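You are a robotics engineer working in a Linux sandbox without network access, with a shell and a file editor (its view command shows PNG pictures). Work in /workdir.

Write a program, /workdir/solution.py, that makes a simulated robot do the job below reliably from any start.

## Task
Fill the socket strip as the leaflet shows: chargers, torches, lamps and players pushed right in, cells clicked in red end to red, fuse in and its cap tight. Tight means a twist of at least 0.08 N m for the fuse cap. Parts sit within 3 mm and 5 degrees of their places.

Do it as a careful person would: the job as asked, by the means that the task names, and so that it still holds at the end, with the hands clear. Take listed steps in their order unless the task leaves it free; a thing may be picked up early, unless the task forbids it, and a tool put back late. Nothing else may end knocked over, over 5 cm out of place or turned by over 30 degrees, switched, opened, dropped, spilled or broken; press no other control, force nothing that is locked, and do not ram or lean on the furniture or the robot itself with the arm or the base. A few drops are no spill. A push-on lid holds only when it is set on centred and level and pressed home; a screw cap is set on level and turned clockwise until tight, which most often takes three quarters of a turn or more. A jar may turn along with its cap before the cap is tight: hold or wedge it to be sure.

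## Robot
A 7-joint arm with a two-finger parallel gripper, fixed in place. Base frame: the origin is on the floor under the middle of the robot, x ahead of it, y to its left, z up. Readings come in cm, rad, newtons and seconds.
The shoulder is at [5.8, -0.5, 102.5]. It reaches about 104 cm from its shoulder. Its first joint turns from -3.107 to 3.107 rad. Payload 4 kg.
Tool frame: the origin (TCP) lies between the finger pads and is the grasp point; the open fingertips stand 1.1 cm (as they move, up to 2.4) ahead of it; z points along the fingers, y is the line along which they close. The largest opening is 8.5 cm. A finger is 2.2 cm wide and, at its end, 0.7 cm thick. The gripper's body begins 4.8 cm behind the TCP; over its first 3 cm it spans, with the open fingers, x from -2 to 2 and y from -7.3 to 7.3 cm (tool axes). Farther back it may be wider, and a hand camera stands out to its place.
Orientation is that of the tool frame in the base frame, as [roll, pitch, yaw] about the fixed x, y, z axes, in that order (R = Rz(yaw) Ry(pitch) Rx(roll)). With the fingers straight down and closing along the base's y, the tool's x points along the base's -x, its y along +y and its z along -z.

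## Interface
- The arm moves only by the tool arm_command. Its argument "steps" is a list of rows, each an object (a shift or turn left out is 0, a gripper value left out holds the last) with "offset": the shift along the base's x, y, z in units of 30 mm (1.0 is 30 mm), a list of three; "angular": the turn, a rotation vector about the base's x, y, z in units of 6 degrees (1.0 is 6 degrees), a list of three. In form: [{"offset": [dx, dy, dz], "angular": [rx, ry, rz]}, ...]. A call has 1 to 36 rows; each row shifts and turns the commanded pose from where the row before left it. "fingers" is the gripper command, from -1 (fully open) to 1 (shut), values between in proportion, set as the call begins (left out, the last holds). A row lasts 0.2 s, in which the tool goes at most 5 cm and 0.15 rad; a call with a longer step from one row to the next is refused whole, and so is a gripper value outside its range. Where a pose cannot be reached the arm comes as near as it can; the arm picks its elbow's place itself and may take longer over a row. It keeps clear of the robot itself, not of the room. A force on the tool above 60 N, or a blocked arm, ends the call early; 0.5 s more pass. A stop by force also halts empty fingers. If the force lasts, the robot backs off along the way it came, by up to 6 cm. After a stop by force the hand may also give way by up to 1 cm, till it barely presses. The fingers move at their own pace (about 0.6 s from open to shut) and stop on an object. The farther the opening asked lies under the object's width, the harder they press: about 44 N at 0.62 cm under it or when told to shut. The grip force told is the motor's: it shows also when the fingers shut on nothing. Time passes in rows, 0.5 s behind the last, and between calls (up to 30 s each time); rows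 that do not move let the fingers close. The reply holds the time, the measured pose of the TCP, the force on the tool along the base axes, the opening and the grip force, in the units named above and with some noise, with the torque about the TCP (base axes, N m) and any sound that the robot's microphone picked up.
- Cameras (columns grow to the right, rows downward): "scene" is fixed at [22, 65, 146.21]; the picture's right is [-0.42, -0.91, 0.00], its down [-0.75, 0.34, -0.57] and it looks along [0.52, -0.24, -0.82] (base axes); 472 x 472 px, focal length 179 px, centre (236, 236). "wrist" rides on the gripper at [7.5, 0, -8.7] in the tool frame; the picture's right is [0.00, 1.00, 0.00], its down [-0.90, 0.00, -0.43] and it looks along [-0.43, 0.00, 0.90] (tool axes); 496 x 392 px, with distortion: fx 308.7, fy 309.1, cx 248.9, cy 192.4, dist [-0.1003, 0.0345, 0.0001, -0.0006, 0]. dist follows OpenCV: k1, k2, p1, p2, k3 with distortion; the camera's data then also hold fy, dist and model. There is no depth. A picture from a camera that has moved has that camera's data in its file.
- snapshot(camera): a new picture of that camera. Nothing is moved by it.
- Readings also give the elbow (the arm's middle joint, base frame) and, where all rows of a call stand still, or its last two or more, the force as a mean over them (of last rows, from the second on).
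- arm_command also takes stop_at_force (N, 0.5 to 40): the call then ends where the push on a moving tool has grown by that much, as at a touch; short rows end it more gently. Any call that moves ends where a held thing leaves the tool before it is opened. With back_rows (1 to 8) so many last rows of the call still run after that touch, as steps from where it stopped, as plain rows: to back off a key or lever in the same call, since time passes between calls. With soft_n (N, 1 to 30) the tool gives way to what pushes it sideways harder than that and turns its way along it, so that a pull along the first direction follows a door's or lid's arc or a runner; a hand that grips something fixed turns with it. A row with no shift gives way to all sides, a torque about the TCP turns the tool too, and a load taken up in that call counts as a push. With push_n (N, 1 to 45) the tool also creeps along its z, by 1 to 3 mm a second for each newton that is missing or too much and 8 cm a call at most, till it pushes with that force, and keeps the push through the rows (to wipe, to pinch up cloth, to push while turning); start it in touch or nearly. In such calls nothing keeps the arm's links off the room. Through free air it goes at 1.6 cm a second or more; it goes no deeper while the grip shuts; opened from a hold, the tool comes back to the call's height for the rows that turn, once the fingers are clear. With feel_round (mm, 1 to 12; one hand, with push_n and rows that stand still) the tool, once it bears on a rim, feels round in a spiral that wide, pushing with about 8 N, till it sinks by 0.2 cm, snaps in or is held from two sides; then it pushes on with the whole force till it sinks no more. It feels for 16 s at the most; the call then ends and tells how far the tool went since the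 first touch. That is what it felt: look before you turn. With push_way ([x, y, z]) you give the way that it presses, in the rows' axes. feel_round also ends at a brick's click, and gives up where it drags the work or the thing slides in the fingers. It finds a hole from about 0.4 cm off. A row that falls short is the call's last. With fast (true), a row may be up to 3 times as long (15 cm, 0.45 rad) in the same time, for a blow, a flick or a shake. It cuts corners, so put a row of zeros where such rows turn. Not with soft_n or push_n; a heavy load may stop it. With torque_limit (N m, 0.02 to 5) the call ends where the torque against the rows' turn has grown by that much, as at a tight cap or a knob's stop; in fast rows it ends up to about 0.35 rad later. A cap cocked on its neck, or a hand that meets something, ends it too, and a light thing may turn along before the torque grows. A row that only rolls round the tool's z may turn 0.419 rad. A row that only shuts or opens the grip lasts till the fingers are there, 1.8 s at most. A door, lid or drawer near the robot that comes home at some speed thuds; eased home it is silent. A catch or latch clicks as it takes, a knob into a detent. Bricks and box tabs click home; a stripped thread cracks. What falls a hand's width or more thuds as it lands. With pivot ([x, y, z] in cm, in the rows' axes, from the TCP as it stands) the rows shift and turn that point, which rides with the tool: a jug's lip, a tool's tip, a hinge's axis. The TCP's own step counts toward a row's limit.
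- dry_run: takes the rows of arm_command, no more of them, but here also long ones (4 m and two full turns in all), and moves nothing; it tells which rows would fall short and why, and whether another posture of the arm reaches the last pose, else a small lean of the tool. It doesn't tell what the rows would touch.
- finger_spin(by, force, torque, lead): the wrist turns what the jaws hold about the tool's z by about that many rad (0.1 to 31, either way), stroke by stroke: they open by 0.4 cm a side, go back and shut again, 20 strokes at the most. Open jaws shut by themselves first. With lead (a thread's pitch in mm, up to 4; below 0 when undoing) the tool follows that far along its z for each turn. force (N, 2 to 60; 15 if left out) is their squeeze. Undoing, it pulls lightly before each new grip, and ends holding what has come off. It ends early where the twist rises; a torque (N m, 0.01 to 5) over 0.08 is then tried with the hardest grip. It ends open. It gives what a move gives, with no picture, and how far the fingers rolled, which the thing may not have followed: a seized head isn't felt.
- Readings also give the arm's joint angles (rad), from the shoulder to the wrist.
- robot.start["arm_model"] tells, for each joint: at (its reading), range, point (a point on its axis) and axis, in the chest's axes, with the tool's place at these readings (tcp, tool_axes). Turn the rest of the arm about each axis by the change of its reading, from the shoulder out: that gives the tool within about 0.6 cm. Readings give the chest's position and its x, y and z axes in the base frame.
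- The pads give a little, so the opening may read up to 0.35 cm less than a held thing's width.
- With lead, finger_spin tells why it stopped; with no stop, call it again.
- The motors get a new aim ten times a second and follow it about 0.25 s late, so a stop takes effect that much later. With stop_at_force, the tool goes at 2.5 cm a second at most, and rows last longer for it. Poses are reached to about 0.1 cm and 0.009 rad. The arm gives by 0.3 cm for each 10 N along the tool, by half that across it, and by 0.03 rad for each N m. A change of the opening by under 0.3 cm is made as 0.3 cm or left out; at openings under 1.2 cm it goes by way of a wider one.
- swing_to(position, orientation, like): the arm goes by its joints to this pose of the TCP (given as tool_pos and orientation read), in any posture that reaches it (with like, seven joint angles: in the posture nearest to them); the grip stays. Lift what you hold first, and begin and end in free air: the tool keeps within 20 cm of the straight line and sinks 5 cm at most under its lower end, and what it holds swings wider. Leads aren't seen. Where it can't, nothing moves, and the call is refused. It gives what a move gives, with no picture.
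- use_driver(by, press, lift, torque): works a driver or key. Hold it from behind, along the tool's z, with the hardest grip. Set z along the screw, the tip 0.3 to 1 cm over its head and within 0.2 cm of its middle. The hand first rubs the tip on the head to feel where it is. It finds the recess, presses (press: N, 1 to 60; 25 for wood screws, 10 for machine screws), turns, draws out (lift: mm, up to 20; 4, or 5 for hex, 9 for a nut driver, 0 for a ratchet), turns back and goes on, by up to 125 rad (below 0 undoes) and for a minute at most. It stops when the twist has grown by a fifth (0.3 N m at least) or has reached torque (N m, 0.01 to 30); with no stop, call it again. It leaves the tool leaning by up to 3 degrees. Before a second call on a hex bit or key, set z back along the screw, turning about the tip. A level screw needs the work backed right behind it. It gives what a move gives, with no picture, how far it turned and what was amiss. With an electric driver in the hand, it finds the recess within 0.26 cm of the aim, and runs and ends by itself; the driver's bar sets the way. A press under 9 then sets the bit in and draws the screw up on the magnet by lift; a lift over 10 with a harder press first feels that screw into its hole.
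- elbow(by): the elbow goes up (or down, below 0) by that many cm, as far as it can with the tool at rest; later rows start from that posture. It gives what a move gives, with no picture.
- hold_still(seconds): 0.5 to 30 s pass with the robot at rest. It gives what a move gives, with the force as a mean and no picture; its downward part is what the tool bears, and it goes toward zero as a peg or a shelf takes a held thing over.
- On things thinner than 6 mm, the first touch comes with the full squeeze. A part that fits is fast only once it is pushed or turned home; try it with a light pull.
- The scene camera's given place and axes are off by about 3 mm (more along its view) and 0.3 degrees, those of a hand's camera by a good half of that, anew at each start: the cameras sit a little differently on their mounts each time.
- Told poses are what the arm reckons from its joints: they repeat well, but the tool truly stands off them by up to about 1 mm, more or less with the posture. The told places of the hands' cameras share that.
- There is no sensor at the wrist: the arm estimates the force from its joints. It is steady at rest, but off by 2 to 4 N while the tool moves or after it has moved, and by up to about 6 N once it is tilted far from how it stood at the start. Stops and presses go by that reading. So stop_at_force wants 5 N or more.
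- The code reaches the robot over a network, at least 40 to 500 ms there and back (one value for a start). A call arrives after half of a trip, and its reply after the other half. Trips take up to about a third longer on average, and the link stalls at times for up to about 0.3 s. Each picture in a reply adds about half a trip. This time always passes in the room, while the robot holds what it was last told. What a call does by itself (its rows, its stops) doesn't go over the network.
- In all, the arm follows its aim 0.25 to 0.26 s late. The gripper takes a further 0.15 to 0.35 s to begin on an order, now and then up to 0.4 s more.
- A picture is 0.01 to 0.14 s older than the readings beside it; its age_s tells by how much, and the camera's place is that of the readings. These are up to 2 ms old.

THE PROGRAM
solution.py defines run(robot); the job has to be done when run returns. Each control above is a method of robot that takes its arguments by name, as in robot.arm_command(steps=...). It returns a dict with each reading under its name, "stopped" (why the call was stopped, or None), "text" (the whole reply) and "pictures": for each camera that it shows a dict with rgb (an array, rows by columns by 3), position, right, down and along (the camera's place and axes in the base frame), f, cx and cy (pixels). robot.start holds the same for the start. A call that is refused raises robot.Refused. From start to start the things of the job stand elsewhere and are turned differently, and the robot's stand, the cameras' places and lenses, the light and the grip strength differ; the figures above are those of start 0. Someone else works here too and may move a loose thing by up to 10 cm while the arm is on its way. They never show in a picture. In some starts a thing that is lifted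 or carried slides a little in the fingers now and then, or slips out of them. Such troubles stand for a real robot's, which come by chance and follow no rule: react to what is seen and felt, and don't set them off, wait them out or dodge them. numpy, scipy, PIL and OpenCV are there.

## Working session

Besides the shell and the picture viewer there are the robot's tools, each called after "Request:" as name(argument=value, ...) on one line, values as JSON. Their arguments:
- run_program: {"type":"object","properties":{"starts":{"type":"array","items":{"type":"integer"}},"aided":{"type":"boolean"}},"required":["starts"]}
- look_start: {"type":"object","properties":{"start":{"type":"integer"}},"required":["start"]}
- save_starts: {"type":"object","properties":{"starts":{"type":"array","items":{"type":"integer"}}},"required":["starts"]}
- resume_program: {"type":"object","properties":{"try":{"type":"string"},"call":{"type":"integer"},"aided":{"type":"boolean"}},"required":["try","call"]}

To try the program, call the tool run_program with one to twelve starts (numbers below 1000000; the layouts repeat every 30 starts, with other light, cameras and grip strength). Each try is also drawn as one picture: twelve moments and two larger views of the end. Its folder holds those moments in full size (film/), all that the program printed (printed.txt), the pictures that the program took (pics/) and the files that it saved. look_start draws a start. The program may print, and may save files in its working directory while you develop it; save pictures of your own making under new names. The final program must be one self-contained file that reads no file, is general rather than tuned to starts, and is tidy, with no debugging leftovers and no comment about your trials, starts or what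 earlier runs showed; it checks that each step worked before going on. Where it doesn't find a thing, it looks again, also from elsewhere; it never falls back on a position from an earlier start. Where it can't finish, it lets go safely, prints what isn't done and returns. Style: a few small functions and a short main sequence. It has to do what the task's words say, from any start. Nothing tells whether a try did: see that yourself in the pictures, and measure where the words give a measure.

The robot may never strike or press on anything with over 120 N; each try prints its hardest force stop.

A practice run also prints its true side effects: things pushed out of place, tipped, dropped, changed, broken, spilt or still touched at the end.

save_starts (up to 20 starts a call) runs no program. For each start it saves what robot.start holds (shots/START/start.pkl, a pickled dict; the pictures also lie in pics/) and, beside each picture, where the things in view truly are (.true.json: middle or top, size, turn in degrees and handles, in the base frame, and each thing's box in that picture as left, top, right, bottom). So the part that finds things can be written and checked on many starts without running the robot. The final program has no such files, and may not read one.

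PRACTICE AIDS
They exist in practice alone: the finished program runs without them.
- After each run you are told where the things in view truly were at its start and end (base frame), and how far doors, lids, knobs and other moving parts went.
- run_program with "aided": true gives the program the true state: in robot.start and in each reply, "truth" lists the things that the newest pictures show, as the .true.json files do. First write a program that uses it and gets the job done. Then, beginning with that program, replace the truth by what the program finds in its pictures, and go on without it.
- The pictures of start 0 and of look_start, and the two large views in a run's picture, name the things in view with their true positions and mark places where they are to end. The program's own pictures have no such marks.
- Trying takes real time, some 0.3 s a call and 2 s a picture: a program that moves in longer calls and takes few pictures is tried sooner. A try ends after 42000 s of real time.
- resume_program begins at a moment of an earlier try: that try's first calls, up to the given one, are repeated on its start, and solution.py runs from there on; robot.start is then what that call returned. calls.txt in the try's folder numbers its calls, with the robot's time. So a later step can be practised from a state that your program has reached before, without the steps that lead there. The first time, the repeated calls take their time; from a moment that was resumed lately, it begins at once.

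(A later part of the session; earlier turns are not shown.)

```bash
cd /workdir; cat src/f_work.py
```

```text
# ---------------------------------------------------------------- the work

STILL_THERE, GLIMPSED, FOUND = 0.3, 0.4, 0.5  # how well pictures have to agree
NEARLY_IN, TALLEST, TIGHT, PATIENCE = 0.9, 9, 0.28, 14
BEFORE_LAMP = {"green": "red torch", "orange": "pink player"}  # a tall lamp would be in the way of its neighbour


class Part:
    """A part of the job. Its goals are pairs of a pose and the part that has to be in first, if any."""

    def __init__(self, name, kind, goals):
        self.name, self.kind, self.goals = name, KINDS[kind], goals
        self.pose, self.home, self.false_leads = None, None, []
        self.done, self.moves, self.setbacks = False, 0, 0

    @property
    def middle(self):
        return apply(self.pose, self.kind.shape.middle)

    def distance(self, point):
        return np.inf if self.pose is None else np.linalg.norm(self.middle - point)

    def at_goal(self):
        return any(self.pose is at for at, _ in self.goals)

    def toppled(self):
        return self.pose is None or angle(self.pose[:3, 2], Z) > 12


class Workcell:
    """The arm, its camera and the parts on the bench."""

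    def __init__(self, robot, parts):
        self.robot, self.arm, self.parts, self.rng = robot, Arm(robot), parts, np.random.default_rng(0)
        self.camera_shift = pose((self.arm.told() @ CAMERA)[:3, 3] - robot.start["pictures"]["wrist"]["position"])
        self.mount, self.white, self.unknown_height, self.leaflet_y = np.eye(4), None, TALLEST, LEAFLET_Y
        self.held = self.in_hand = self.held_width = None

    # ---- moving and looking

    def ground(self, *without):
        heights = FURNITURE.copy()
        for part in self.parts:
            if part.pose is not None and part is not self.held and part not in without:
                pile(heights, part.kind.shape, part.pose)
        return heights

    def obstacles(self, *without):
        return np.max([self.ground(*without), NEIGHBOURS, 2 * (MAP_Y - self.leaflet_y)], axis=0).clip(self.unknown_height)

    def carried_points(self):
        if not self.held:
            return HAND
        return np.vstack([*hand_points(self.held_width), np.float32(apply(self.in_hand, self.held.kind.shape.surface(0.7)))])

    def steer(self, goal):
        """Leads the hand through free air; tells whether its joints let it get there."""
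        there = self.arm.travel(route(self.arm, goal, self.carried_points(), self.obstacles()))
        if self.arm.reply["stopped"] and not self.arm.out_of_reach:
            raise Setback(f"the arm was stopped on its way ({self.arm.reply['stopped']})")
        return there

    def travel(self, goal):
        """Takes the hand to the goal; if need be the arm changes its posture high over the bench."""
        if not self.steer(goal):
            first, second = (pose([np.clip(p[0, 3], -12, 12), -5, 30], p[:3, :3]) for p in (self.arm.aim, goal))
            self.steer(first)
            if not (self.arm.swing(second) and self.steer(goal)):
                raise Setback("the arm cannot get there")

    def look(self):
        view = View(self.robot.snapshot(camera="wrist")["pictures"]["wrist"])
        view.told = self.camera_shift @ view.told
        view.pose, view.tool = (inverse(self.arm.bench) @ view.told @ end for end in (self.mount, inverse(CAMERA)))
        hand = [apply(view.tool, points) for _, points in (*fingers(round(self.arm.width, 1)).solids, *PALM.solids)]
        view = view.without(hand, 9 if self.white is None else 4)
        view.balance(strip_white(view) if self.white is None else self.white)
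        return view

    def look_at(self, points, distance, wanted, other=None, without=()):
        self.travel(vantage(self.arm, points, distance, wanted, self.obstacles(), self.ground(*without), other))
        return self.look()

    # ---- finding things

    def find_bench(self):
        """Looks down from high up where the scene camera suggests, and then to both sides, till the strip is found."""
        guess, _ = likely_bench(View(self.robot.start["pictures"]["scene"]), self.rng)
        for aside in (0, -30, 30, -60, 60, -90, 90):
            self.arm.bench = spun(Z, np.degrees(np.arctan2(-guess[0, 3], guess[1, 3])) + aside) @ pose([0, 60, TABLE_HEIGHT])
            with suppress(Setback):
                for height in (46, 38):
                    self.arm.swing(pose([0, -3, height]) @ spun(X, 180) @ inverse(CAMERA))
                    view = self.look()
                    view.pose = view.told
                    self.arm.bench, likeness = likely_bench(view, self.rng)
                    if likeness < 0.3:
                        raise Setback("the strip is not in view")
                return self.calibrate([self.look()])
        raise Setback("the socket strip was not found")

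    def calibrate(self, views):
        """Looks at the strip from several sides, to learn where it is and how the camera sits on the hand."""
        for x, yaw, pitch in ((-14, 90, 25), (-10, 170, -10), (8, 90, -10), (4, 10, -10)):
            views.append(self.look_at(np.array([[x, STRIP_Y, STRIP_TOP]]), 24, spun(Z, yaw) @ spun(Y, -pitch) @ DOWN))
        bench, mount, fit = calibrated(views, self.arm.bench, np.eye(4))
        if fit < 0.4:
            raise Setback("the strip does not look as it should")
        self.arm.bench, self.mount, self.white = bench, mount, np.median([strip_white(view) for view in views], axis=0)

    def survey(self):
        """Looks along the bench for all parts that are not in yet; if one is missing, also over and behind the strip."""
        self.unknown_height, views, wanted = TALLEST, [], [part for part in self.parts if not part.done]
        for y in (-8, 13):
            views += [self.look_at(np.array([[x, y, 0]]), 37, spun(Z, 90) @ spun(Y, -pitch) @ DOWN)
                      for x, pitch in zip(np.linspace(-30, 33, 8), (30, 10) * 4)]
            self.leaflet_y = leaflet_foot(views[8:]) if y > STRIP_Y else self.leaflet_y
            for part in sorted(wanted, key=lambda part: (part.pose is None, -part.kind.shape.radius)):
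                self.find(part, views, GLIMPSED)
            wanted = [part for part in wanted if part.pose is None or part.false_leads]
            if not wanted:
                break
        self.unknown_height = 0

    def find(self, part, views, enough):
        ground, middle = self.ground(part), part.kind.shape.middle
        alike = [apply(other.pose, points) for other in self.parts for colour, points in other.kind.shape.solids
                 if other is not part and other.pose is not None and (other.kind is part.kind or other.done and colour == part.kind.colour)]
        views = [view.without(alike, 1) for view in views]
        seats = [seat for seat in part.kind.seats if ground[map_cells(apply(seat, middle))] < apply(seat, middle)[2]]
        seats += [seating(part.kind, part.pose, views, ground)] if part.at_goal() else []
        spots = coloured_spots(part.kind, views, ground, MAP_Y < self.leaflet_y + 0.5, 10 + len(part.false_leads))
        score, at = locate(part.kind, spots, seats, part.pose, part.false_leads, views, ground, self.rng)
        part.pose = part.kind.levelled(at) if score > enough else None
        part.home = part.pose if part.home is None else part.home

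    def in_view(self, part):
        """Whether a new picture shows the part where it is thought to be."""
        return agreement(part.kind.shape, part.pose[None], [self.look()], 0.2, self.ground(part))[0] > STILL_THERE

    def examine(self, part):
        """Takes two close looks at the part and gives them; if it is not where it was, searches the bench for it."""
        for attempt in range(5):
            if part.pose is None or self.unknown_height:
                self.survey()
            if part.pose is None:
                part.false_leads = []
                continue
            points, before, views = apply(part.pose, part.kind.shape.skin[0][::8]), part.middle, []
            yaw = self.rng.uniform(20, 160) if attempt or part.setbacks else np.clip(heading(self.arm.aim), 30, 150)
            for roll in (20, -20):
                views.append(self.look_at(points, 19, spun(Z, yaw) @ DOWN @ spun(X, roll), views[0] if views else None, [part]))
            self.find(part, views, FOUND)
            if part.distance(before) < 2:
                part.false_leads = []
                return views
            part.false_leads += [before] * (part.pose is None)
        raise Setback("it was not found")

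    # ---- handling things

    def pick(self, part, tool, in_hand, width):
        self.travel(hover(tool, way_out(tool), HAND, self.obstacles()))
        if not self.in_view(part):
            raise Setback("it has been moved")
        self.arm.grip(width + 2 * GAP)
        if not (self.arm.lower(tool, 1.0) or self.arm.lower(tool, 1.0) or self.short_of(tool) < 0.25):
            raise Setback("the fingers met something on their way down")
        self.arm.grip(0)
        if not -0.5 < self.arm.width - width < 0.3:
            raise Setback(f"the fingers closed to {self.arm.width} cm, not {width} cm")
        off = (inverse(tool) @ self.arm.tool)[:3, 3] * [1, 0, 1]
        self.held, self.in_hand, self.held_width = part, pose(-off) @ in_hand, width
        self.lift()
        self.see_hold()

    def lift(self):
        self.check_hold()
        self.arm.move(hover(self.arm.aim, Z, self.carried_points(), self.obstacles()), 0.8)
        self.check_hold()

    def check_hold(self):
        if self.held and (self.arm.width < max(self.held_width - 0.9, 0.2) or "left the tool" in str(self.arm.reply["stopped"])):
            self.held.pose, self.held = None, None
        if not self.held:
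            raise Setback("it slipped out of the fingers")

    def let_go(self, play):
        """Opens the fingers by so much, draws them off, and opens them wide."""
        if self.held:
            self.held.pose = self.arm.tool @ self.in_hand
        self.arm.grip(self.arm.width + play)
        self.held = None
        self.arm.move(hover(self.arm.aim, way_out(self.arm.aim), HAND, self.obstacles()), 1.0)
        self.arm.grip(OPEN)

    def see_hold(self):
        """Looks whether the part has slid down between the fingers; only a clear picture is believed."""
        view, slides = self.look(), np.arange(-0.2, 2.1, 0.1)
        poses = pose(-np.outer(slides, way_out(view.tool))) @ view.tool @ self.in_hand
        scores = agreement(self.held.kind.shape, poses, [view], 0.1)
        if scores.max() > 1.25 * scores[slides < 0.25].max():
            self.in_hand = inverse(view.tool) @ poses[scores.argmax()]

    def carry(self, place, final):
        """Brings the held part over the place; gives the tool's pose with the part there."""
        planner = Planner(self.arm, self.held.kind, self.obstacles(), bold=True)
        for _ in range(3):
            before = self.in_hand
            tools, costs = planner.holds(place, inverse(before)[None], [self.held_width], final)
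            if costs.min() == np.inf:
                raise Setback("it cannot be put there as it is held")
            tool = tools[(costs + swing_angle(tools, self.arm.aim) / 120).argmin(), 0]
            self.travel(hover(tool, Z, self.carried_points(), planner.heights))
            self.check_hold()
            self.see_hold()
            if self.in_hand is before:
                return tool
        raise Setback("it keeps sliding in the fingers")

    def short_of(self, tool):
        return self.arm.tool[2, 3] - tool[2, 3]

    def put(self, place, final):
        """Lowers the held part into its place; at its goal it is clicked in or screwed on."""
        kind, tool = self.held.kind, self.carry(place, final)
        self.arm.heard = ""
        self.arm.lower(tool, 2.8)
        self.check_hold()
        if final and kind is KINDS["cap"]:
            self.screw_on(tool)
        elif final and kind.push:
            self.click_in(tool, kind)
        elif final or kind.is_seat(place):
            self.ease_in(tool, kind)
        self.check_hold()
        self.let_go(0.45 if "snap" in self.arm.heard else 0.9)

    def click_in(self, tool, kind):
        if self.short_of(tool) > kind.entry and "snap" not in self.arm.heard:
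            self.arm.seek(tool)
        self.arm.press(kind.push)
        if "snap" not in self.arm.heard:
            raise Setback("it did not click in")

    def ease_in(self, tool, kind):
        """Gets a part that fits loosely so far into its hole that it drops the rest of the way."""
        if self.short_of(tool) > kind.entry and kind is KINDS["fuse"]:
            self.arm.feel_round()
        elif self.short_of(tool) > kind.entry:
            self.arm.seek(tool)
            self.arm.press(12)
        if self.short_of(tool) > kind.entry:
            raise Setback("it did not go down into its place")

    def screw_on(self, tool):
        """Sets the cap on its thread and turns it clockwise, stroke by stroke, till three strokes running end at the
        torque. The open hand comes back from beyond a stroke's start, so that the wrist's friction is not taken for a twist."""
        self.arm.feel_round()
        if self.short_of(tool) > self.held.kind.entry:
            raise Setback("it did not go onto its thread")
        start, turned, stops = pose(self.arm.tool[:3, 3] - 0.05 * Z, tool[:3, :3]), 0.0, 0
        axis = pose(apply(start @ self.in_hand, np.zeros(3)))

        def stroke(first, last):
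            steps = np.linspace(first, last, int(abs(last - first) / 5) + 2)[1:]
            return pose(np.outer(turned + steps, -Z * PITCH / 360)) @ axis @ spun(Z, -steps) @ inverse(axis) @ start

        self.arm.move(start, 0.2)
        while turned < 6 * 360:
            self.arm.follow(stroke(0, 15 * STROKE), torque_limit=TIGHT + 0.04 * stops)
            stops, gone = (stops + 1) * ("torque" in str(self.arm.reply["stopped"])), swing_angle(self.arm.tool, start)
            if stops > 2 and turned < 180:
                self.arm.follow(stroke(gone, -min(turned, 45)))
                raise Setback("it jammed on its thread")
            if stops > 2 and gone < 25:
                return
            turned += gone
            self.arm.grip(self.held_width + 2 * GAP)
            self.arm.follow(np.concatenate([stroke(gone, -8), stroke(-8, 0)]))
            self.arm.grip(0)
            self.check_hold()
        raise Setback("it does not get tight")

    def press_home(self, part, goal):
        """Presses with the shut fingers on a part that stands high or askew, and draws its top to where it belongs."""
        top = np.append(part.middle[:2], self.ground()[map_cells(part.middle)])
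        tool = Planner(self.arm, part.kind, self.obstacles(part), bold=True).fingertips(top)
        self.travel(hover(tool, Z, HAND, self.obstacles()))
        self.arm.grip(0)
        self.arm.lower(raised(tool, -0.8), 1.8)
        self.arm.heard = ""
        if part.pose[2, 3] > goal[2, 3] + 0.3:
            self.arm.press(part.kind.push)
        self.arm.move(raised(self.arm.aim, -0.7), 0.2)
        self.arm.move(pose(apply(goal @ inverse(part.pose), top) * [1, 1, 0] - top * [1, 1, 0]) @ self.arm.aim, 0.2)
        self.arm.move(hover(self.arm.aim, Z, HAND, self.obstacles()), 0.5)
        self.arm.grip(OPEN)

    def confirm(self, part, goal):
        """Checks from close by that the part sits at its goal now that the hand is off it, and helps it if need be."""
        part.pose = goal
        for _ in range(3):
            views = self.examine(part)
            if part.distance(apply(goal, part.kind.shape.middle)) > NEARLY_IN:
                raise Setback("it does not sit in its place")
            part.pose = seating(part.kind, goal, views, self.ground(part))
            if part.pose is goal:
                break
            self.press_home(part, goal)
            part.pose = goal
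        part.done = True

    # ---- the steps

    def goals(self, part):
        """The goals that are ready for the part, those first that lie on the side of the strip where it lay on the tray."""
        done = {other.name: other.pose for other in self.parts if other.done}
        free = [at for at, host in part.goals if host in (None, *done) and not any(at is taken for taken in done.values())]
        side = 0 if part.home is None else part.home[1, 3] - SHELF_Y
        return sorted(free, key=lambda at: side * (STRIP_Y - at[1, 3]))

    def whim(self, part):
        """Draws extra costs for the planner, larger with each setback, so that a retry may differ."""
        return lambda count: 2 * part.setbacks * self.rng.random(count)

    def take(self, part, goal):
        """Picks the part up so that it can go to the goal or to a place on the way; gives that place."""
        grasp, place = Planner(self.arm, part.kind, self.obstacles(part)).first_move(part.pose, goal, self.whim(part))
        self.pick(part, *grasp)
        return place

    def put_aside(self, keep_clear=0):
        planner = Planner(self.arm, self.held.kind, np.maximum(self.obstacles(), keep_clear), bold=True)
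        self.put(planner.way_station(self.arm.tool @ self.in_hand, self.in_hand, self.held_width), False)

    def shove(self, part):
        """Slides the part along with the shut fingers."""
        start, end = Planner(self.arm, part.kind, self.obstacles(part)).shove(part.pose, self.whim(part))
        self.travel(hover(start, Z, HAND, self.obstacles()))
        self.arm.grip(0)
        if self.arm.lower(start, 1.0) or self.short_of(start) < 0.25:
            self.arm.move(end, 0.5, stop_at_force=2 * TOUCH)
            back = pose(unit((start - end)[:3, 3]))
            part.pose = back @ pose((self.arm.tool - start)[:3, 3]) @ part.pose
            self.arm.move(back @ self.arm.aim, 0.5)
        self.arm.move(hover(self.arm.aim, Z, HAND, self.obstacles()), 1.0)
        self.arm.grip(OPEN)

    def make_room(self, part):
        """For a part that the hand cannot get at: moves the nearest loose part away, or if that is no help, shoves it."""
        near = [other for other in self.parts if not other.done and other is not part and other.distance(part.middle) < 10]
        part.setbacks += 1
        if not near or not Planner(self.arm, part.kind, self.obstacles(part, *near)).can_take(part.pose):
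            return self.shove(part)
        other = min(near, key=lambda other: other.distance(part.middle))
        self.examine(other)
        self.take(other, other.pose)
        self.put_aside(np.float32(np.hypot(MAP_X - part.middle[0], MAP_Y - part.middle[1]) < 8) * TALLEST)

    def advance(self, part):
        """Takes the part to its goal or, if no one grasp serves for that, to a place on the way."""
        if part.at_goal():
            return self.confirm(part, part.pose)
        self.examine(part)
        goals = self.goals(part)
        try:
            place = self.take(part, goals[0])
        except Cramped:
            return self.make_room(part)
        final = np.allclose(place, goals[0])
        for place in (goals[:1] * 2 + goals[::-1] + goals[:1] if final else [place] * 2):
            try:
                self.put(place, final)
            except Setback as setback:
                print(f"{part.name}: {setback}")
                self.lift()
            else:
                return self.confirm(part, place) if final else None
        part.setbacks += 1
        self.put_aside()

    def recover(self):
        """Sets down whatever is still in the hand and draws the hand off. The bench has to be surveyed anew."""
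        with suppress(Setback):
            self.check_hold()
            self.arm.move(raised(self.arm.aim, -self.arm.aim[2, 3]), 0.5, stop_at_force=TOUCH)
        with suppress(Setback):
            self.let_go(0.9)
        self.unknown_height = TALLEST

    def fit(self, step):
        """Works through the parts of a step, those that stand upright first, and starts a part over after a setback."""
        while left := [part for part in step if not part.done and part.moves < PATIENCE and self.goals(part)]:
            part = min(left, key=lambda part: part.setbacks + part.toppled())
            part.moves += 1
            try:
                self.advance(part)
            except Setback as setback:
                print(f"{part.name}: {setback}")
                part.setbacks += 1
                self.recover()

    def go_over(self):
        """Checks the parts that can rock once more, as the work beside them may have nudged them."""
        parts = [part for part in self.parts if part.done and part.kind.play]
        for part in parts:
            part.done, part.moves = False, 0
        self.fit(parts)


def leaflet():
    """The parts, step by step."""
    sockets = {colour: pose([x + 0.07 * (colour in PORTS), STRIP_Y, STRIP_TOP]) for colour, x in zip(CHARGER_ORDER, SOCKET_X)}
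    ports = {colour: [(sockets[host] @ pose([x, 0, CHARGER_TOP]), BEFORE_LAMP.get(colour, f"{host} charger"))]
             for host in PORTS for colour, x in zip(PORTS[host], PORT_X)}
    bays = [(sockets[host] @ pose([-0.1, y, BAY_FLOOR + 0.72]) @ ON_X, f"{host} charger") for host in ("teal", "purple") for y in BAY_Y]
    gadgets = (("blue player", "red torch", "green lamp"), ("pink player", "orange lamp", "yellow torch"))
    return [[Part("fuse", "fuse", [(pose([HOLDER_X, STRIP_Y, 3.15]), None)])],
            [Part("fuse cap", "cap", [(pose([HOLDER_X, STRIP_Y, 4.0]), "fuse")])],
            [Part(f"{colour} charger", colour, [(sockets[colour], None)]) for colour in CHARGER_ORDER],
            [Part(f"cell {number}", "cell", bays) for number in (1, 2, 3, 4)],
            *([Part(name, name.split()[0], ports[name.split()[0]]) for name in names] for names in gadgets)]


def run(robot):
    steps = leaflet()
    cell = Workcell(robot, [part for step in steps for part in step])
    try:
        cell.find_bench()
        for step in steps:
            cell.fit(step)
        cell.go_over()
        cell.travel(pose([0, -5, 30]) @ spun(Z, 90) @ DOWN)
    except Setback as setback:
        print(f"Stopped: {setback}")
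    missing = [part.name for part in cell.parts if not part.done]
    print(f"Not done: {', '.join(missing)}." if missing else "All parts are in.")
```

```bash
cd /workdir; cat src/a_geometry.py src/b_things.py src/bb_kinds.py
```

```text
"""Fill a socket strip as its leaflet shows. Lengths are in cm; poses are 4x4 matrices."""
from contextlib import suppress
from copy import copy
from functools import cached_property, lru_cache
from itertools import product

import cv2
import numpy as np
from scipy.ndimage import maximum_filter1d, minimum_filter1d
from scipy.optimize import linprog
from scipy.spatial import ConvexHull, KDTree
from scipy.spatial.transform import Rotation

# ---------------------------------------------------------------- geometry

X, Y, Z = np.eye(3)
DEG = np.pi / 180


def unit(v):
    return v / np.maximum(np.linalg.norm(v, axis=-1, keepdims=True), 1e-9)


def turn(vector):
    return Rotation.from_rotvec(vector).as_matrix()


def turn_vector(rotation):
    return Rotation.from_matrix(rotation).as_rotvec()


def pose(position=(0, 0, 0), rotation=np.eye(3)):
    """One pose, or a stack of poses."""
    position, rotation = np.asarray(position, float), np.asarray(rotation)
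    out = np.zeros(np.broadcast_shapes(position.shape[:-1], rotation.shape[:-2]) + (4, 4))
    out[..., :3, :3], out[..., :3, 3], out[..., 3, 3] = rotation, position, 1
    return out


def spun(axis, degrees):
    return pose(rotation=turn(np.multiply.outer(np.asarray(degrees) * DEG, axis)))


def inverse(p):
    return np.linalg.inv(p)


def apply(p, points):
    """The points moved by a pose, or by each pose of a stack."""
    points = np.asarray(points)
    return points @ np.swapaxes(p[..., :3, :3], -1, -2) + (p[..., :3, 3] if points.ndim == 1 else p[..., None, :3, 3])


def nudged(poses, centre, change):
    """The poses shifted by change[:3] and turned by change[3:] about their own point 'centre'."""
    rotation = turn(change[..., 3:].reshape(-1, 3)).reshape(change.shape[:-1] + (3, 3)) @ poses[..., :3, :3]
    return pose(poses[..., :3, 3] + (poses[..., :3, :3] - rotation) @ centre + change[..., :3], rotation)


def swing_angle(a, b):
    """The angle in degrees between the orientations of poses."""
    return np.degrees(np.arccos(np.clip(((a[..., :3, :3] * b[..., :3, :3]).sum((-1, -2)) - 1) / 2, -1, 1)))


def raised(p, height):
    return pose(Z * height) @ p


def angle(a, b):
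    return np.degrees(np.arccos(np.clip(unit(a) @ unit(b), -1, 1)))


def sphere(count):
    z = 1 - (2 * np.arange(count) + 1) / count
    around = np.arange(count) * np.pi * (3 - 5 ** 0.5)
    return np.column_stack([np.sqrt(1 - z * z) * np.cos(around), np.sqrt(1 - z * z) * np.sin(around), z])


def spread(weights, count):
    """Indices drawn evenly in proportion to the weights, and where in its share each draw fell."""
    ends = np.cumsum(weights)
    marks = (np.arange(count) + 0.5) / count * ends[-1]
    index = np.searchsorted(ends, marks)
    return index, (ends[index] - marks) / weights[index]


def box(x, y, size_x, size_y, z0, z1, rounding=0.0):
    signs = np.array(list(product((-1, 1), repeat=3)))
    half = np.array([size_x, size_y, z1 - z0]) / 2 - rounding
    steps = np.arange(4 if rounding else 1) * 30 * DEG
    octant = np.array([[np.cos(a) * np.cos(b), np.sin(a) * np.cos(b), np.sin(b)] for a in steps for b in steps])
    return (signs[:, None] * (half + rounding * octant)).reshape(-1, 3) + [x, y, (z0 + z1) / 2]


def rod(*rings, x=0.0, y=0.0):
    """A body of revolution through rings of (radius, height)."""
    around = np.arange(20) * 18 * DEG
    return np.array([[x + r * np.cos(a), y + r * np.sin(a), z] for r, z in rings for a in around])


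def mark(x, y, size_x, size_y, z):
    return box(x, y, size_x, size_y, z - 0.05, z + 0.005)


class Shape:
    """A thing made of convex solids, each given as (colour, corner points)."""

    def __init__(self, *solids):
        self.solids = solids
        self.hulls = [ConvexHull(points) for _, points in solids]
        planes = [np.unique(hull.equations.round(4), axis=0) for hull in self.hulls]
        self.planes = np.vstack(planes).astype(np.float32)
        self.first = np.cumsum([0] + [len(p) for p in planes[:-1]])
        self.corners = np.vstack([hull.points[hull.vertices] for hull in self.hulls])
        self.middle = (self.corners.min(0) + self.corners.max(0)) / 2
        self.radius = np.linalg.norm(self.corners - self.middle, axis=1).max()

    def distance(self, points):
        """How far the points lie outside the shape at least; negative inside."""
        heights = self.planes[:, :3] @ np.float32(points).T + self.planes[:, 3:]
        return np.maximum.reduceat(heights, self.first).min(0)

    def hides(self, points, eye):
        """Whether the shape stands between each point and the eye."""
        start = self.planes[:, :3] @ np.float32(points).T + self.planes[:, 3:]
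        end = self.planes[:, :3] @ np.float32(eye)[:, None] + self.planes[:, 3:]
        crossing = start / (start - end + np.float32(1e-9))
        enter = np.maximum.reduceat(np.where(start > 0, np.where(end > 0, 1, crossing), 0), self.first)
        leave = np.minimum.reduceat(np.where(end > 0, np.where(start > 0, 0, crossing), 1), self.first)
        return (enter < leave).any(0)

    @lru_cache(maxsize=None)
    def surface(self, spacing):
        """Points all over the outside, about this far apart."""
        rows = []
        for hull in self.hulls:
            for a, b, c in hull.points[hull.simplices]:
                count = int(1.4 * max(np.linalg.norm(side) for side in (b - a, c - a, c - b)) / spacing) + 1
                i, j = np.triu_indices(count + 1)
                rows.append(a + (np.outer(i, b - a) + np.outer(count - j, c - a)) / count)
        points = np.vstack([self.corners, *rows])
        points = points[np.unique(np.round(points / spacing), axis=0, return_index=True)[1]]
        return points[self.distance(points) > -0.02]

    @cached_property
    def edges(self):
        """Points along all edges: place, direction, the normals on both sides, the solid's number."""
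        rows = []
        for number, hull in enumerate(self.hulls):
            face, corner = np.nonzero(hull.neighbors > np.arange(len(hull.neighbors))[:, None])
            a, b = (hull.points[hull.simplices[face, (corner + k) % 3]] for k in (1, 2))
            left, right = hull.equations[face, :3], hull.equations[hull.neighbors[face, corner], :3]
            length = np.linalg.norm(b - a, axis=1) * ((left * right).sum(1) < 0.999)
            i, share = spread(length, int(length.sum() / np.clip(hull.area / 200, 0.15, 0.6)))
            rows.append((a[i] + (b - a)[i] * share[:, None], unit(b - a)[i], left[i], right[i], np.full(len(i), number)))
        columns = [np.concatenate(c) for c in zip(*rows)]
        outside = self.distance(columns[0] + 0.02 * unit(columns[2] + columns[3])) > 0
        return [c[outside] for c in columns]

    @cached_property
    def skin(self):
        """Points on the outer faces, denser on small solids: place, normal, the solid's number."""
        rng, rows = np.random.default_rng(0), []
        for number, hull in enumerate(self.hulls):
            corners = hull.points[hull.simplices]
            area = np.linalg.norm(np.cross(corners[:, 1] - corners[:, 0], corners[:, 2] - corners[:, 0]), axis=1)
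            i, _ = spread(area, int(20 * hull.area ** 0.6) + 10)
            shares = rng.dirichlet([1.5] * 3, len(i))
            rows.append(((corners[i] * shares[..., None]).sum(1), hull.equations[i, :3], np.full(len(i), number)))
        columns = [np.concatenate(c) for c in zip(*rows)]
        outside = self.distance(columns[0] + 0.002 * columns[1]) > 0
        return [c[outside] for c in columns]

    def outline(self, eye):
        """The edge points seen from the eye: place, direction, outward side, the solid's number."""
        points, along, left, right, number = self.edges
        sight = unit(eye - points)
        front_left, front_right = (sight * left).sum(1) > 0, (sight * right).sum(1) > 0
        sharp = (left * right).sum(1) < 0.5
        i = np.flatnonzero((front_left != front_right) | (front_left & sharp))
        bulge = unit(left[i] + right[i])
        seen = ~self.hides(points[i] + 0.02 * bulge, eye)
        i, bulge = i[seen], bulge[seen]
        side = unit(np.cross(along[i], sight[i]))
        side *= np.where((side * bulge).sum(1) < 0, -1, 1)[:, None]
        return points[i], along[i], side, number[i]

    def faces(self, eye):
        """The skin points seen from the eye: place, how squarely it is seen, the solid's number."""
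        points, normals, number = self.skin
        facing = (unit(eye - points) * normals).sum(1)
        i = np.flatnonzero(facing > 0.05)
        i = i[~self.hides(points[i] + 0.002 * normals[i], eye)]
        return points[i], facing[i], number[i]


# ---------------------------------------------------------------- the things of the job
# Bench frame: x along the strip from its fuse end, y away from the robot, z up from the table top.

STRIP_Y, STRIP_TOP = 9.5, 4.0
SOCKET_X = -13.43 + 8.2 * np.arange(5)
HOLDER_X, NECK_TOP = -22.33, 4.57
RAIL_TOP, TRAY_TOP, RACK_TOP, SHELF_Y = 3.0, 0.75, 1.6, -8.5
SLOT_X = -28.61 + 5.0 * np.arange(6)
CUP_X, CRADLES = 24.36, ((9.35, -6.25), (9.4, -10.75), (17.85, -6.35), (17.85, -10.6))
TABLE_HEIGHT, TABLE_FRONT, WALL_X, LEAFLET_Y, NEIGHBOURS_X = 73.0, -16.5, -42.0, 16.5, 39.5
CHARGER_TOP, BAY_FLOOR, PLUG, PITCH = 3.6, 2.75, 0.9, 0.15
CHARGER_ORDER = ("black", "teal", "white", "purple", "grey")
PORTS = {"black": ("red", "green"), "white": ("blue", "yellow"), "grey": ("pink", "orange")}
PORT_X, BAY_Y = (-1.4, 1.4), (-1.5, 1.5)
PINS = ((1.18, 0.0, 0.8, 0.4, 2.3), (-1.04, 1.11, 0.4, 0.64, 1.8), (-1.04, -1.11, 0.4, 0.64, 1.8))


def pins():
    return [("brass", box(x, y, sx, sy, -length, 0)) for x, y, sx, sy, length in PINS]


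def usb_charger(colour):
    marks = [("hole", mark(x, 0, 0.56, 1.35, CHARGER_TOP)) for x in PORT_X]
    marks += [(c, mark(x, -1.56, 1.42, 0.74, CHARGER_TOP)) for x, c in zip(PORT_X, PORTS[colour])]
    return Shape((colour, box(0, 0, 5.2, 4.8, 0, CHARGER_TOP, 0.4)), *marks, *pins())


def cell_charger(colour):
    solids = [(colour, box(0, 0, 6.8, 5.2, 0, BAY_FLOOR, 0.25)), ("steel", mark(2.0, 0, 1.05, 0.22, BAY_FLOOR)),
              ("steel", mark(-2.0, 0, 0.85, 0.22, BAY_FLOOR))]
    for y in BAY_Y:
        solids += [(colour, box(x, y, 0.49, 1.55, BAY_FLOOR - 0.2, 3.98)) for x in (-2.81, 2.81)]
        solids += [(colour, box(x, y + side, 0.6, 0.28, BAY_FLOOR - 0.2, 3.53)) for x in (-1.9, 1.9) for side in (-0.9, 0.9)]
        solids += [("red", mark(2.81, y, 0.5, 1.56, 4.0))]
    return Shape(*solids, *pins())


def gadget(*solids):
    return Shape(*solids, ("steel", box(0, 0, 0.45, 1.2, -PLUG, 0)))


def torch(colour):
    return gadget((colour, box(0, 0, 1.2, 2.0, 0, 4.55, 0.25)), (colour, rod((0.72, 4.5), (1.03, 5.15), (1.05, 6.0))),
                  ("steel", rod((0.88, 5.95), (0.88, 6.005))))


def lamp(colour):
    return gadget((colour, box(0, 0, 1.2, 2.0, 0, 3.5, 0.25)), ("white", box(0, 0, 1.0, 1.8, 3.1, 7.2, 0.37)))


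def player(colour):
    wheel = apply(pose([0, 0, 1.69]) @ spun(Y, 90), rod((0.7, -0.615), (0.7, 0.615)))
    return gadget((colour, box(0, 0, 1.2, 2.5, 0, 5.6, 0.3)), ("steel", box(0, 0, 1.22, 1.6, 3.17, 5.0)), ("steel", wheel))


def strip():
    solids = [("white", box(1.96, STRIP_Y, 43.78, 6.4, -0.5, STRIP_TOP, 0.5)),
              ("white", box(-22.5, STRIP_Y, 5.15, 6.4, -0.5, 3.1, 0.5))]
    for colour, rings in (("black", ((1.2, 3.1), (1.2, 3.95))), ("brass", ((0.72, 3.9), (0.72, NECK_TOP))),
                          ("hole", ((0.345, 4.5), (0.345, NECK_TOP + 0.005)))):
        solids.append((colour, rod(*rings, x=HOLDER_X, y=STRIP_Y)))
    for x0, colour in zip(SOCKET_X, CHARGER_ORDER):
        solids += [("hole", mark(x0 + x, STRIP_Y + y, sx + 0.11, sy + 0.11, STRIP_TOP)) for x, y, sx, sy, _ in PINS]
        solids.append((colour, mark(x0, STRIP_Y - 2.25, 2.55, 0.83, STRIP_TOP)))
    return Shape(*solids)


def stands():
    solids = [box(0, 0, 52, 6, 0, 0.5), box(0, 2, 52, 0.66, 0.5, RAIL_TOP), box(0, -2, 52, 0.66, 0.5, RAIL_TOP),
              box(-16.1, SHELF_Y, 30, 4, 0, RACK_TOP), box(18.45, SHELF_Y, 26, 8, 0, TRAY_TOP),
              rod((0.9, TRAY_TOP), (0.9, 1.67), x=CUP_X, y=SHELF_Y)]
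    solids += [box(x, y, 4.3, 1.0, TRAY_TOP, 1.15) for x, y in CRADLES]
    solids += [box(x + end, y + side, 0.6, 0.4, TRAY_TOP, 1.6)
               for (x, y), end, side in product(CRADLES, (-1.85, 1.85), (-0.85, 0.85))]
    return Shape(*[("wood", points) for points in solids])


STRIP, STANDS = strip(), stands()
STRIP_MARKS = Shape(*[solid for solid in STRIP.solids if solid[0] != "white"])
FUSE = Shape(("brown", rod((0.3, 0.5), (0.3, 2.0))), ("steel", rod((0.31, 0), (0.31, 0.5))),
             ("steel", rod((0.31, 2.0), (0.31, 2.5))))
CAP = Shape(("black", rod((1.32, 0), (1.3, 1.9), (1.12, 2.17))), ("black", rod((1.1, 2.12), (1.1, 2.175))),
            ("void", rod((0.78, -0.005), (0.78, 0.05))))
CELL = Shape(("white", rod((0.72, -2.42), (0.72, 1.2))), ("red", rod((0.72, 1.2), (0.72, 2.44))))
SHAPES = {"black": usb_charger("black"), "white": usb_charger("white"), "grey": usb_charger("grey"),
          "teal": cell_charger("teal"), "purple": cell_charger("purple"), "red": torch("red"), "yellow": torch("yellow"),
          "green": lamp("green"), "orange": lamp("orange"), "blue": player("blue"), "pink": player("pink")}


def finger_reach(width):
    """How far the fingertips stand ahead of the TCP."""
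    return np.sqrt(32.5 - (width / 2 - 0.52) ** 2) - 3.25


@lru_cache(maxsize=None)
def fingers(width):
    tip, inner, solids = finger_reach(width), width / 2, []
    for side in (-1, 1):
        def link(half, *outline):
            return "black", np.array([[x, side * y, z] for x in (-half, half) for y, z in outline])
        solids += [link(1.1, (inner, tip), (inner + 0.68, tip), (inner, tip - 3.8), (inner + 0.68, tip - 3.8)),
                   link(0.8, (inner + 0.6, tip - 0.4), (inner + 1.2, tip - 1.0), (inner + 1.6, tip - 3.8), (inner + 0.6, tip - 3.8)),
                   link(1.6, (inner + 0.2, tip - 4.1), (inner + 1.6, tip - 3.8), (inner + 3.1, tip - 4.7),
                        (max(inner + 3.3, 5.4), -5.2), (max(inner + 2, 6.4), -7.5), (5.0, -9.5), (0.5, -9.5))]
    return Shape(*solids)


PALM = Shape(("black", box(0, 0, 4.2, 8.8, -9.0, -4.8)))
WRIST = Shape(*PALM.solids, ("black", rod((3.8, -8.2), (3.9, -14.0))),
              ("white", rod((4.7, -14.0), (4.9, -36.0))), ("black", box(1.9, 0, 15.8, 3.8, -13.5, -7.9)),
              ("white", box(4.2, 0, 8.4, 9.4, -19.0, -13.5)))
CAMERA = pose([7.5, 0, -8.7]) @ spun(Y, -25.53) @ spun(Z, 90)


SAME, FLIPPED, ROUND = spun(Z, [0]), spun(Z, [0, 180]), spun(Z, np.arange(0, 360, 15))
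UPRIGHT, OVERTURNED, ON_X, ON_Y = np.eye(4), spun(X, 180), spun(Y, 90), spun(X, 90)
ACROSS_X, ACROSS_Y, LENGTHWISE = spun(Z, 90), np.eye(4), spun(X, 90)


class Kind:
    """A sort of part.

    twins: the turns that leave it alike. rests: the ways that it may be found. lying: the ways that it may be put
    on the table. seats: where the stands hold it. pinches: (closing direction, height on the part, how far the
    fingertips reach past that, how far the pads may be off to the side, cost). lean: how far the hand may lean
    when it puts the part in. push: the force that clicks it in, if any. entry: within this height of its goal it
    is surely in its hole. drop: how far it may fall into its goal. play: by how many degrees it can rock there.
    """

    def __init__(self, shape, colour, twins, rests, lying, seats, pinches, lean, push=0, entry=0.45, drop=0, play=0):
        self.shape, self.colour, self.twins, self.pinches = shape, colour, twins, pinches
        self.lean, self.push, self.entry, self.drop, self.play = lean, push, entry, drop, play
        self.rests, self.lying = (np.array([raised(p, -apply(p, shape.corners)[:, 2].min()) for p in ways])
                                  for ways in (rests, lying))
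        self.seats = np.reshape(seats, (-1, 4, 4))
        body = next(points for own, points in shape.solids if own == colour)
        self.anchor, self.size = (body.min(0) + body.max(0)) / 2, np.median(np.ptp(body, axis=0))

    @cached_property
    def grasps(self):
        """The tool's poses in the part's frame, the part's width between the pads, and the costs."""
        points, rows = self.shape.surface(0.3), []
        turns = (spun(Y, np.arange(0, 360, 10))[:, None] @ FLIPPED).reshape(-1, 4, 4)
        for (closing, height, bite, slide, cost), deep, aside in product(self.pinches, (1, 0.55, 0.2), (0, -1, 1)):
            for tips in raised(closing, height) @ turns @ pose([aside * slide, 0, deep * bite]):
                x, y, z = apply(inverse(tips), points).T
                firm, width = (round(2 * abs(y[(abs(x) < 1.1 + rim) & (z < rim)]).max(initial=0), 1) for rim in (-0.15, 0.15))
                if width < min(firm + 0.12, 7.7) and z[abs(x) < 2.6].min() > -4.2 - finger_reach(width):
                    rows.append((tips @ pose(-Z * finger_reach(width)), width, cost + 3 * (1 - deep) + 0.7 * abs(aside)))
        return [np.array(column) for column in zip(*rows)]

    def is_seat(self, place):
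        return any(np.allclose(place, seat) for seat in self.seats)

    def levelled(self, at):
        """The same pose; a round part is turned about its axis so that its y lies level."""
        if self.twins is not ROUND:
            return at
        axis = at[:3, 2]
        side = unit(np.cross(Z if abs(axis[2]) < 0.98 else -X, axis))
        return pose(at[:3, 3], np.column_stack([np.cross(side, axis), side, axis]))


def charger_kind(colour):
    sides, middle = [ON_X, ON_Y, inverse(ON_X), inverse(ON_Y)], 1.8 if colour in PORTS else 1.5
    rails = [pose([x, 0, RAIL_TOP]) @ spun(Z, yaw) @ pose([-0.17, 0, 0])
             for x in np.arange(-20, 21, 5) for yaw in (0, 90, 180, 270)]
    pinches = [(ACROSS_Y, middle, 1.0, 1.0, 0), (ACROSS_X, middle, 1.0, 1.0, 0.5)]
    return Kind(SHAPES[colour], colour, SAME, [UPRIGHT] * 3 + [OVERTURNED] + sides, sides, rails, pinches, 25, 48, 1.6)


def gadget_kind(colour):
    shape = SHAPES[colour]
    top, slots = shape.corners[:, 2].max(), [pose([x, SHELF_Y, RACK_TOP]) for x in SLOT_X]
    pinches = [(ACROSS_Y, 3.3, 1.0, 0.65, 0), (ACROSS_Y, top - 1.0, 1.0, 0.65, 1.5), (ACROSS_X, 3.3, 1.0, 0.65, 1.5),
               (ACROSS_X, top - 0.8, 1.0, 0.65, 3), (LENGTHWISE, (top - PLUG) / 2, 0.8, 0.4, 4), (ACROSS_Y, 1.0, 1.0, 0.65, 5)]
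    return Kind(shape, colour, FLIPPED, [UPRIGHT, ON_X, ON_X, ON_Y], [ON_X, ON_Y], slots, pinches, 52, 42, play=6)


KINDS = {colour: charger_kind(colour) for colour in CHARGER_ORDER}
KINDS |= {colour: gadget_kind(colour) for pair in PORTS.values() for colour in pair}
KINDS["cell"] = Kind(CELL, "red", ROUND, [ON_X] * 4 + [UPRIGHT, OVERTURNED], [ON_X],
                     [pose([x, y, 1.87]) @ way for x, y in CRADLES for way in (ON_X, inverse(ON_X))],
                     [(ACROSS_Y, 0, 0.36, 0.3, 0), (LENGTHWISE, 0, 0.5, 0.3, 6)], 25, 35, 0.9)
KINDS["cap"] = Kind(CAP, "black", ROUND, [UPRIGHT, OVERTURNED, ON_X, ON_X], [UPRIGHT, ON_X, OVERTURNED], [],
                    [(ACROSS_Y, 1.3, 0.7, 0.5, 0)], 25, entry=0.75)
KINDS["fuse"] = Kind(FUSE, "brown", ROUND, [UPRIGHT, ON_X], [ON_X], [pose([CUP_X, SHELF_Y, 0.8])],
                     [(ACROSS_Y, 2.0, 0.45, 0.75, 0), (ACROSS_Y, 2.0, 0.2, 1.0, 3), (ACROSS_Y, 0.5, 0.2, 0.75, 4),
                      (LENGTHWISE, 1.25, 0.2, 0.75, 6)], 52, drop=0.55)
```

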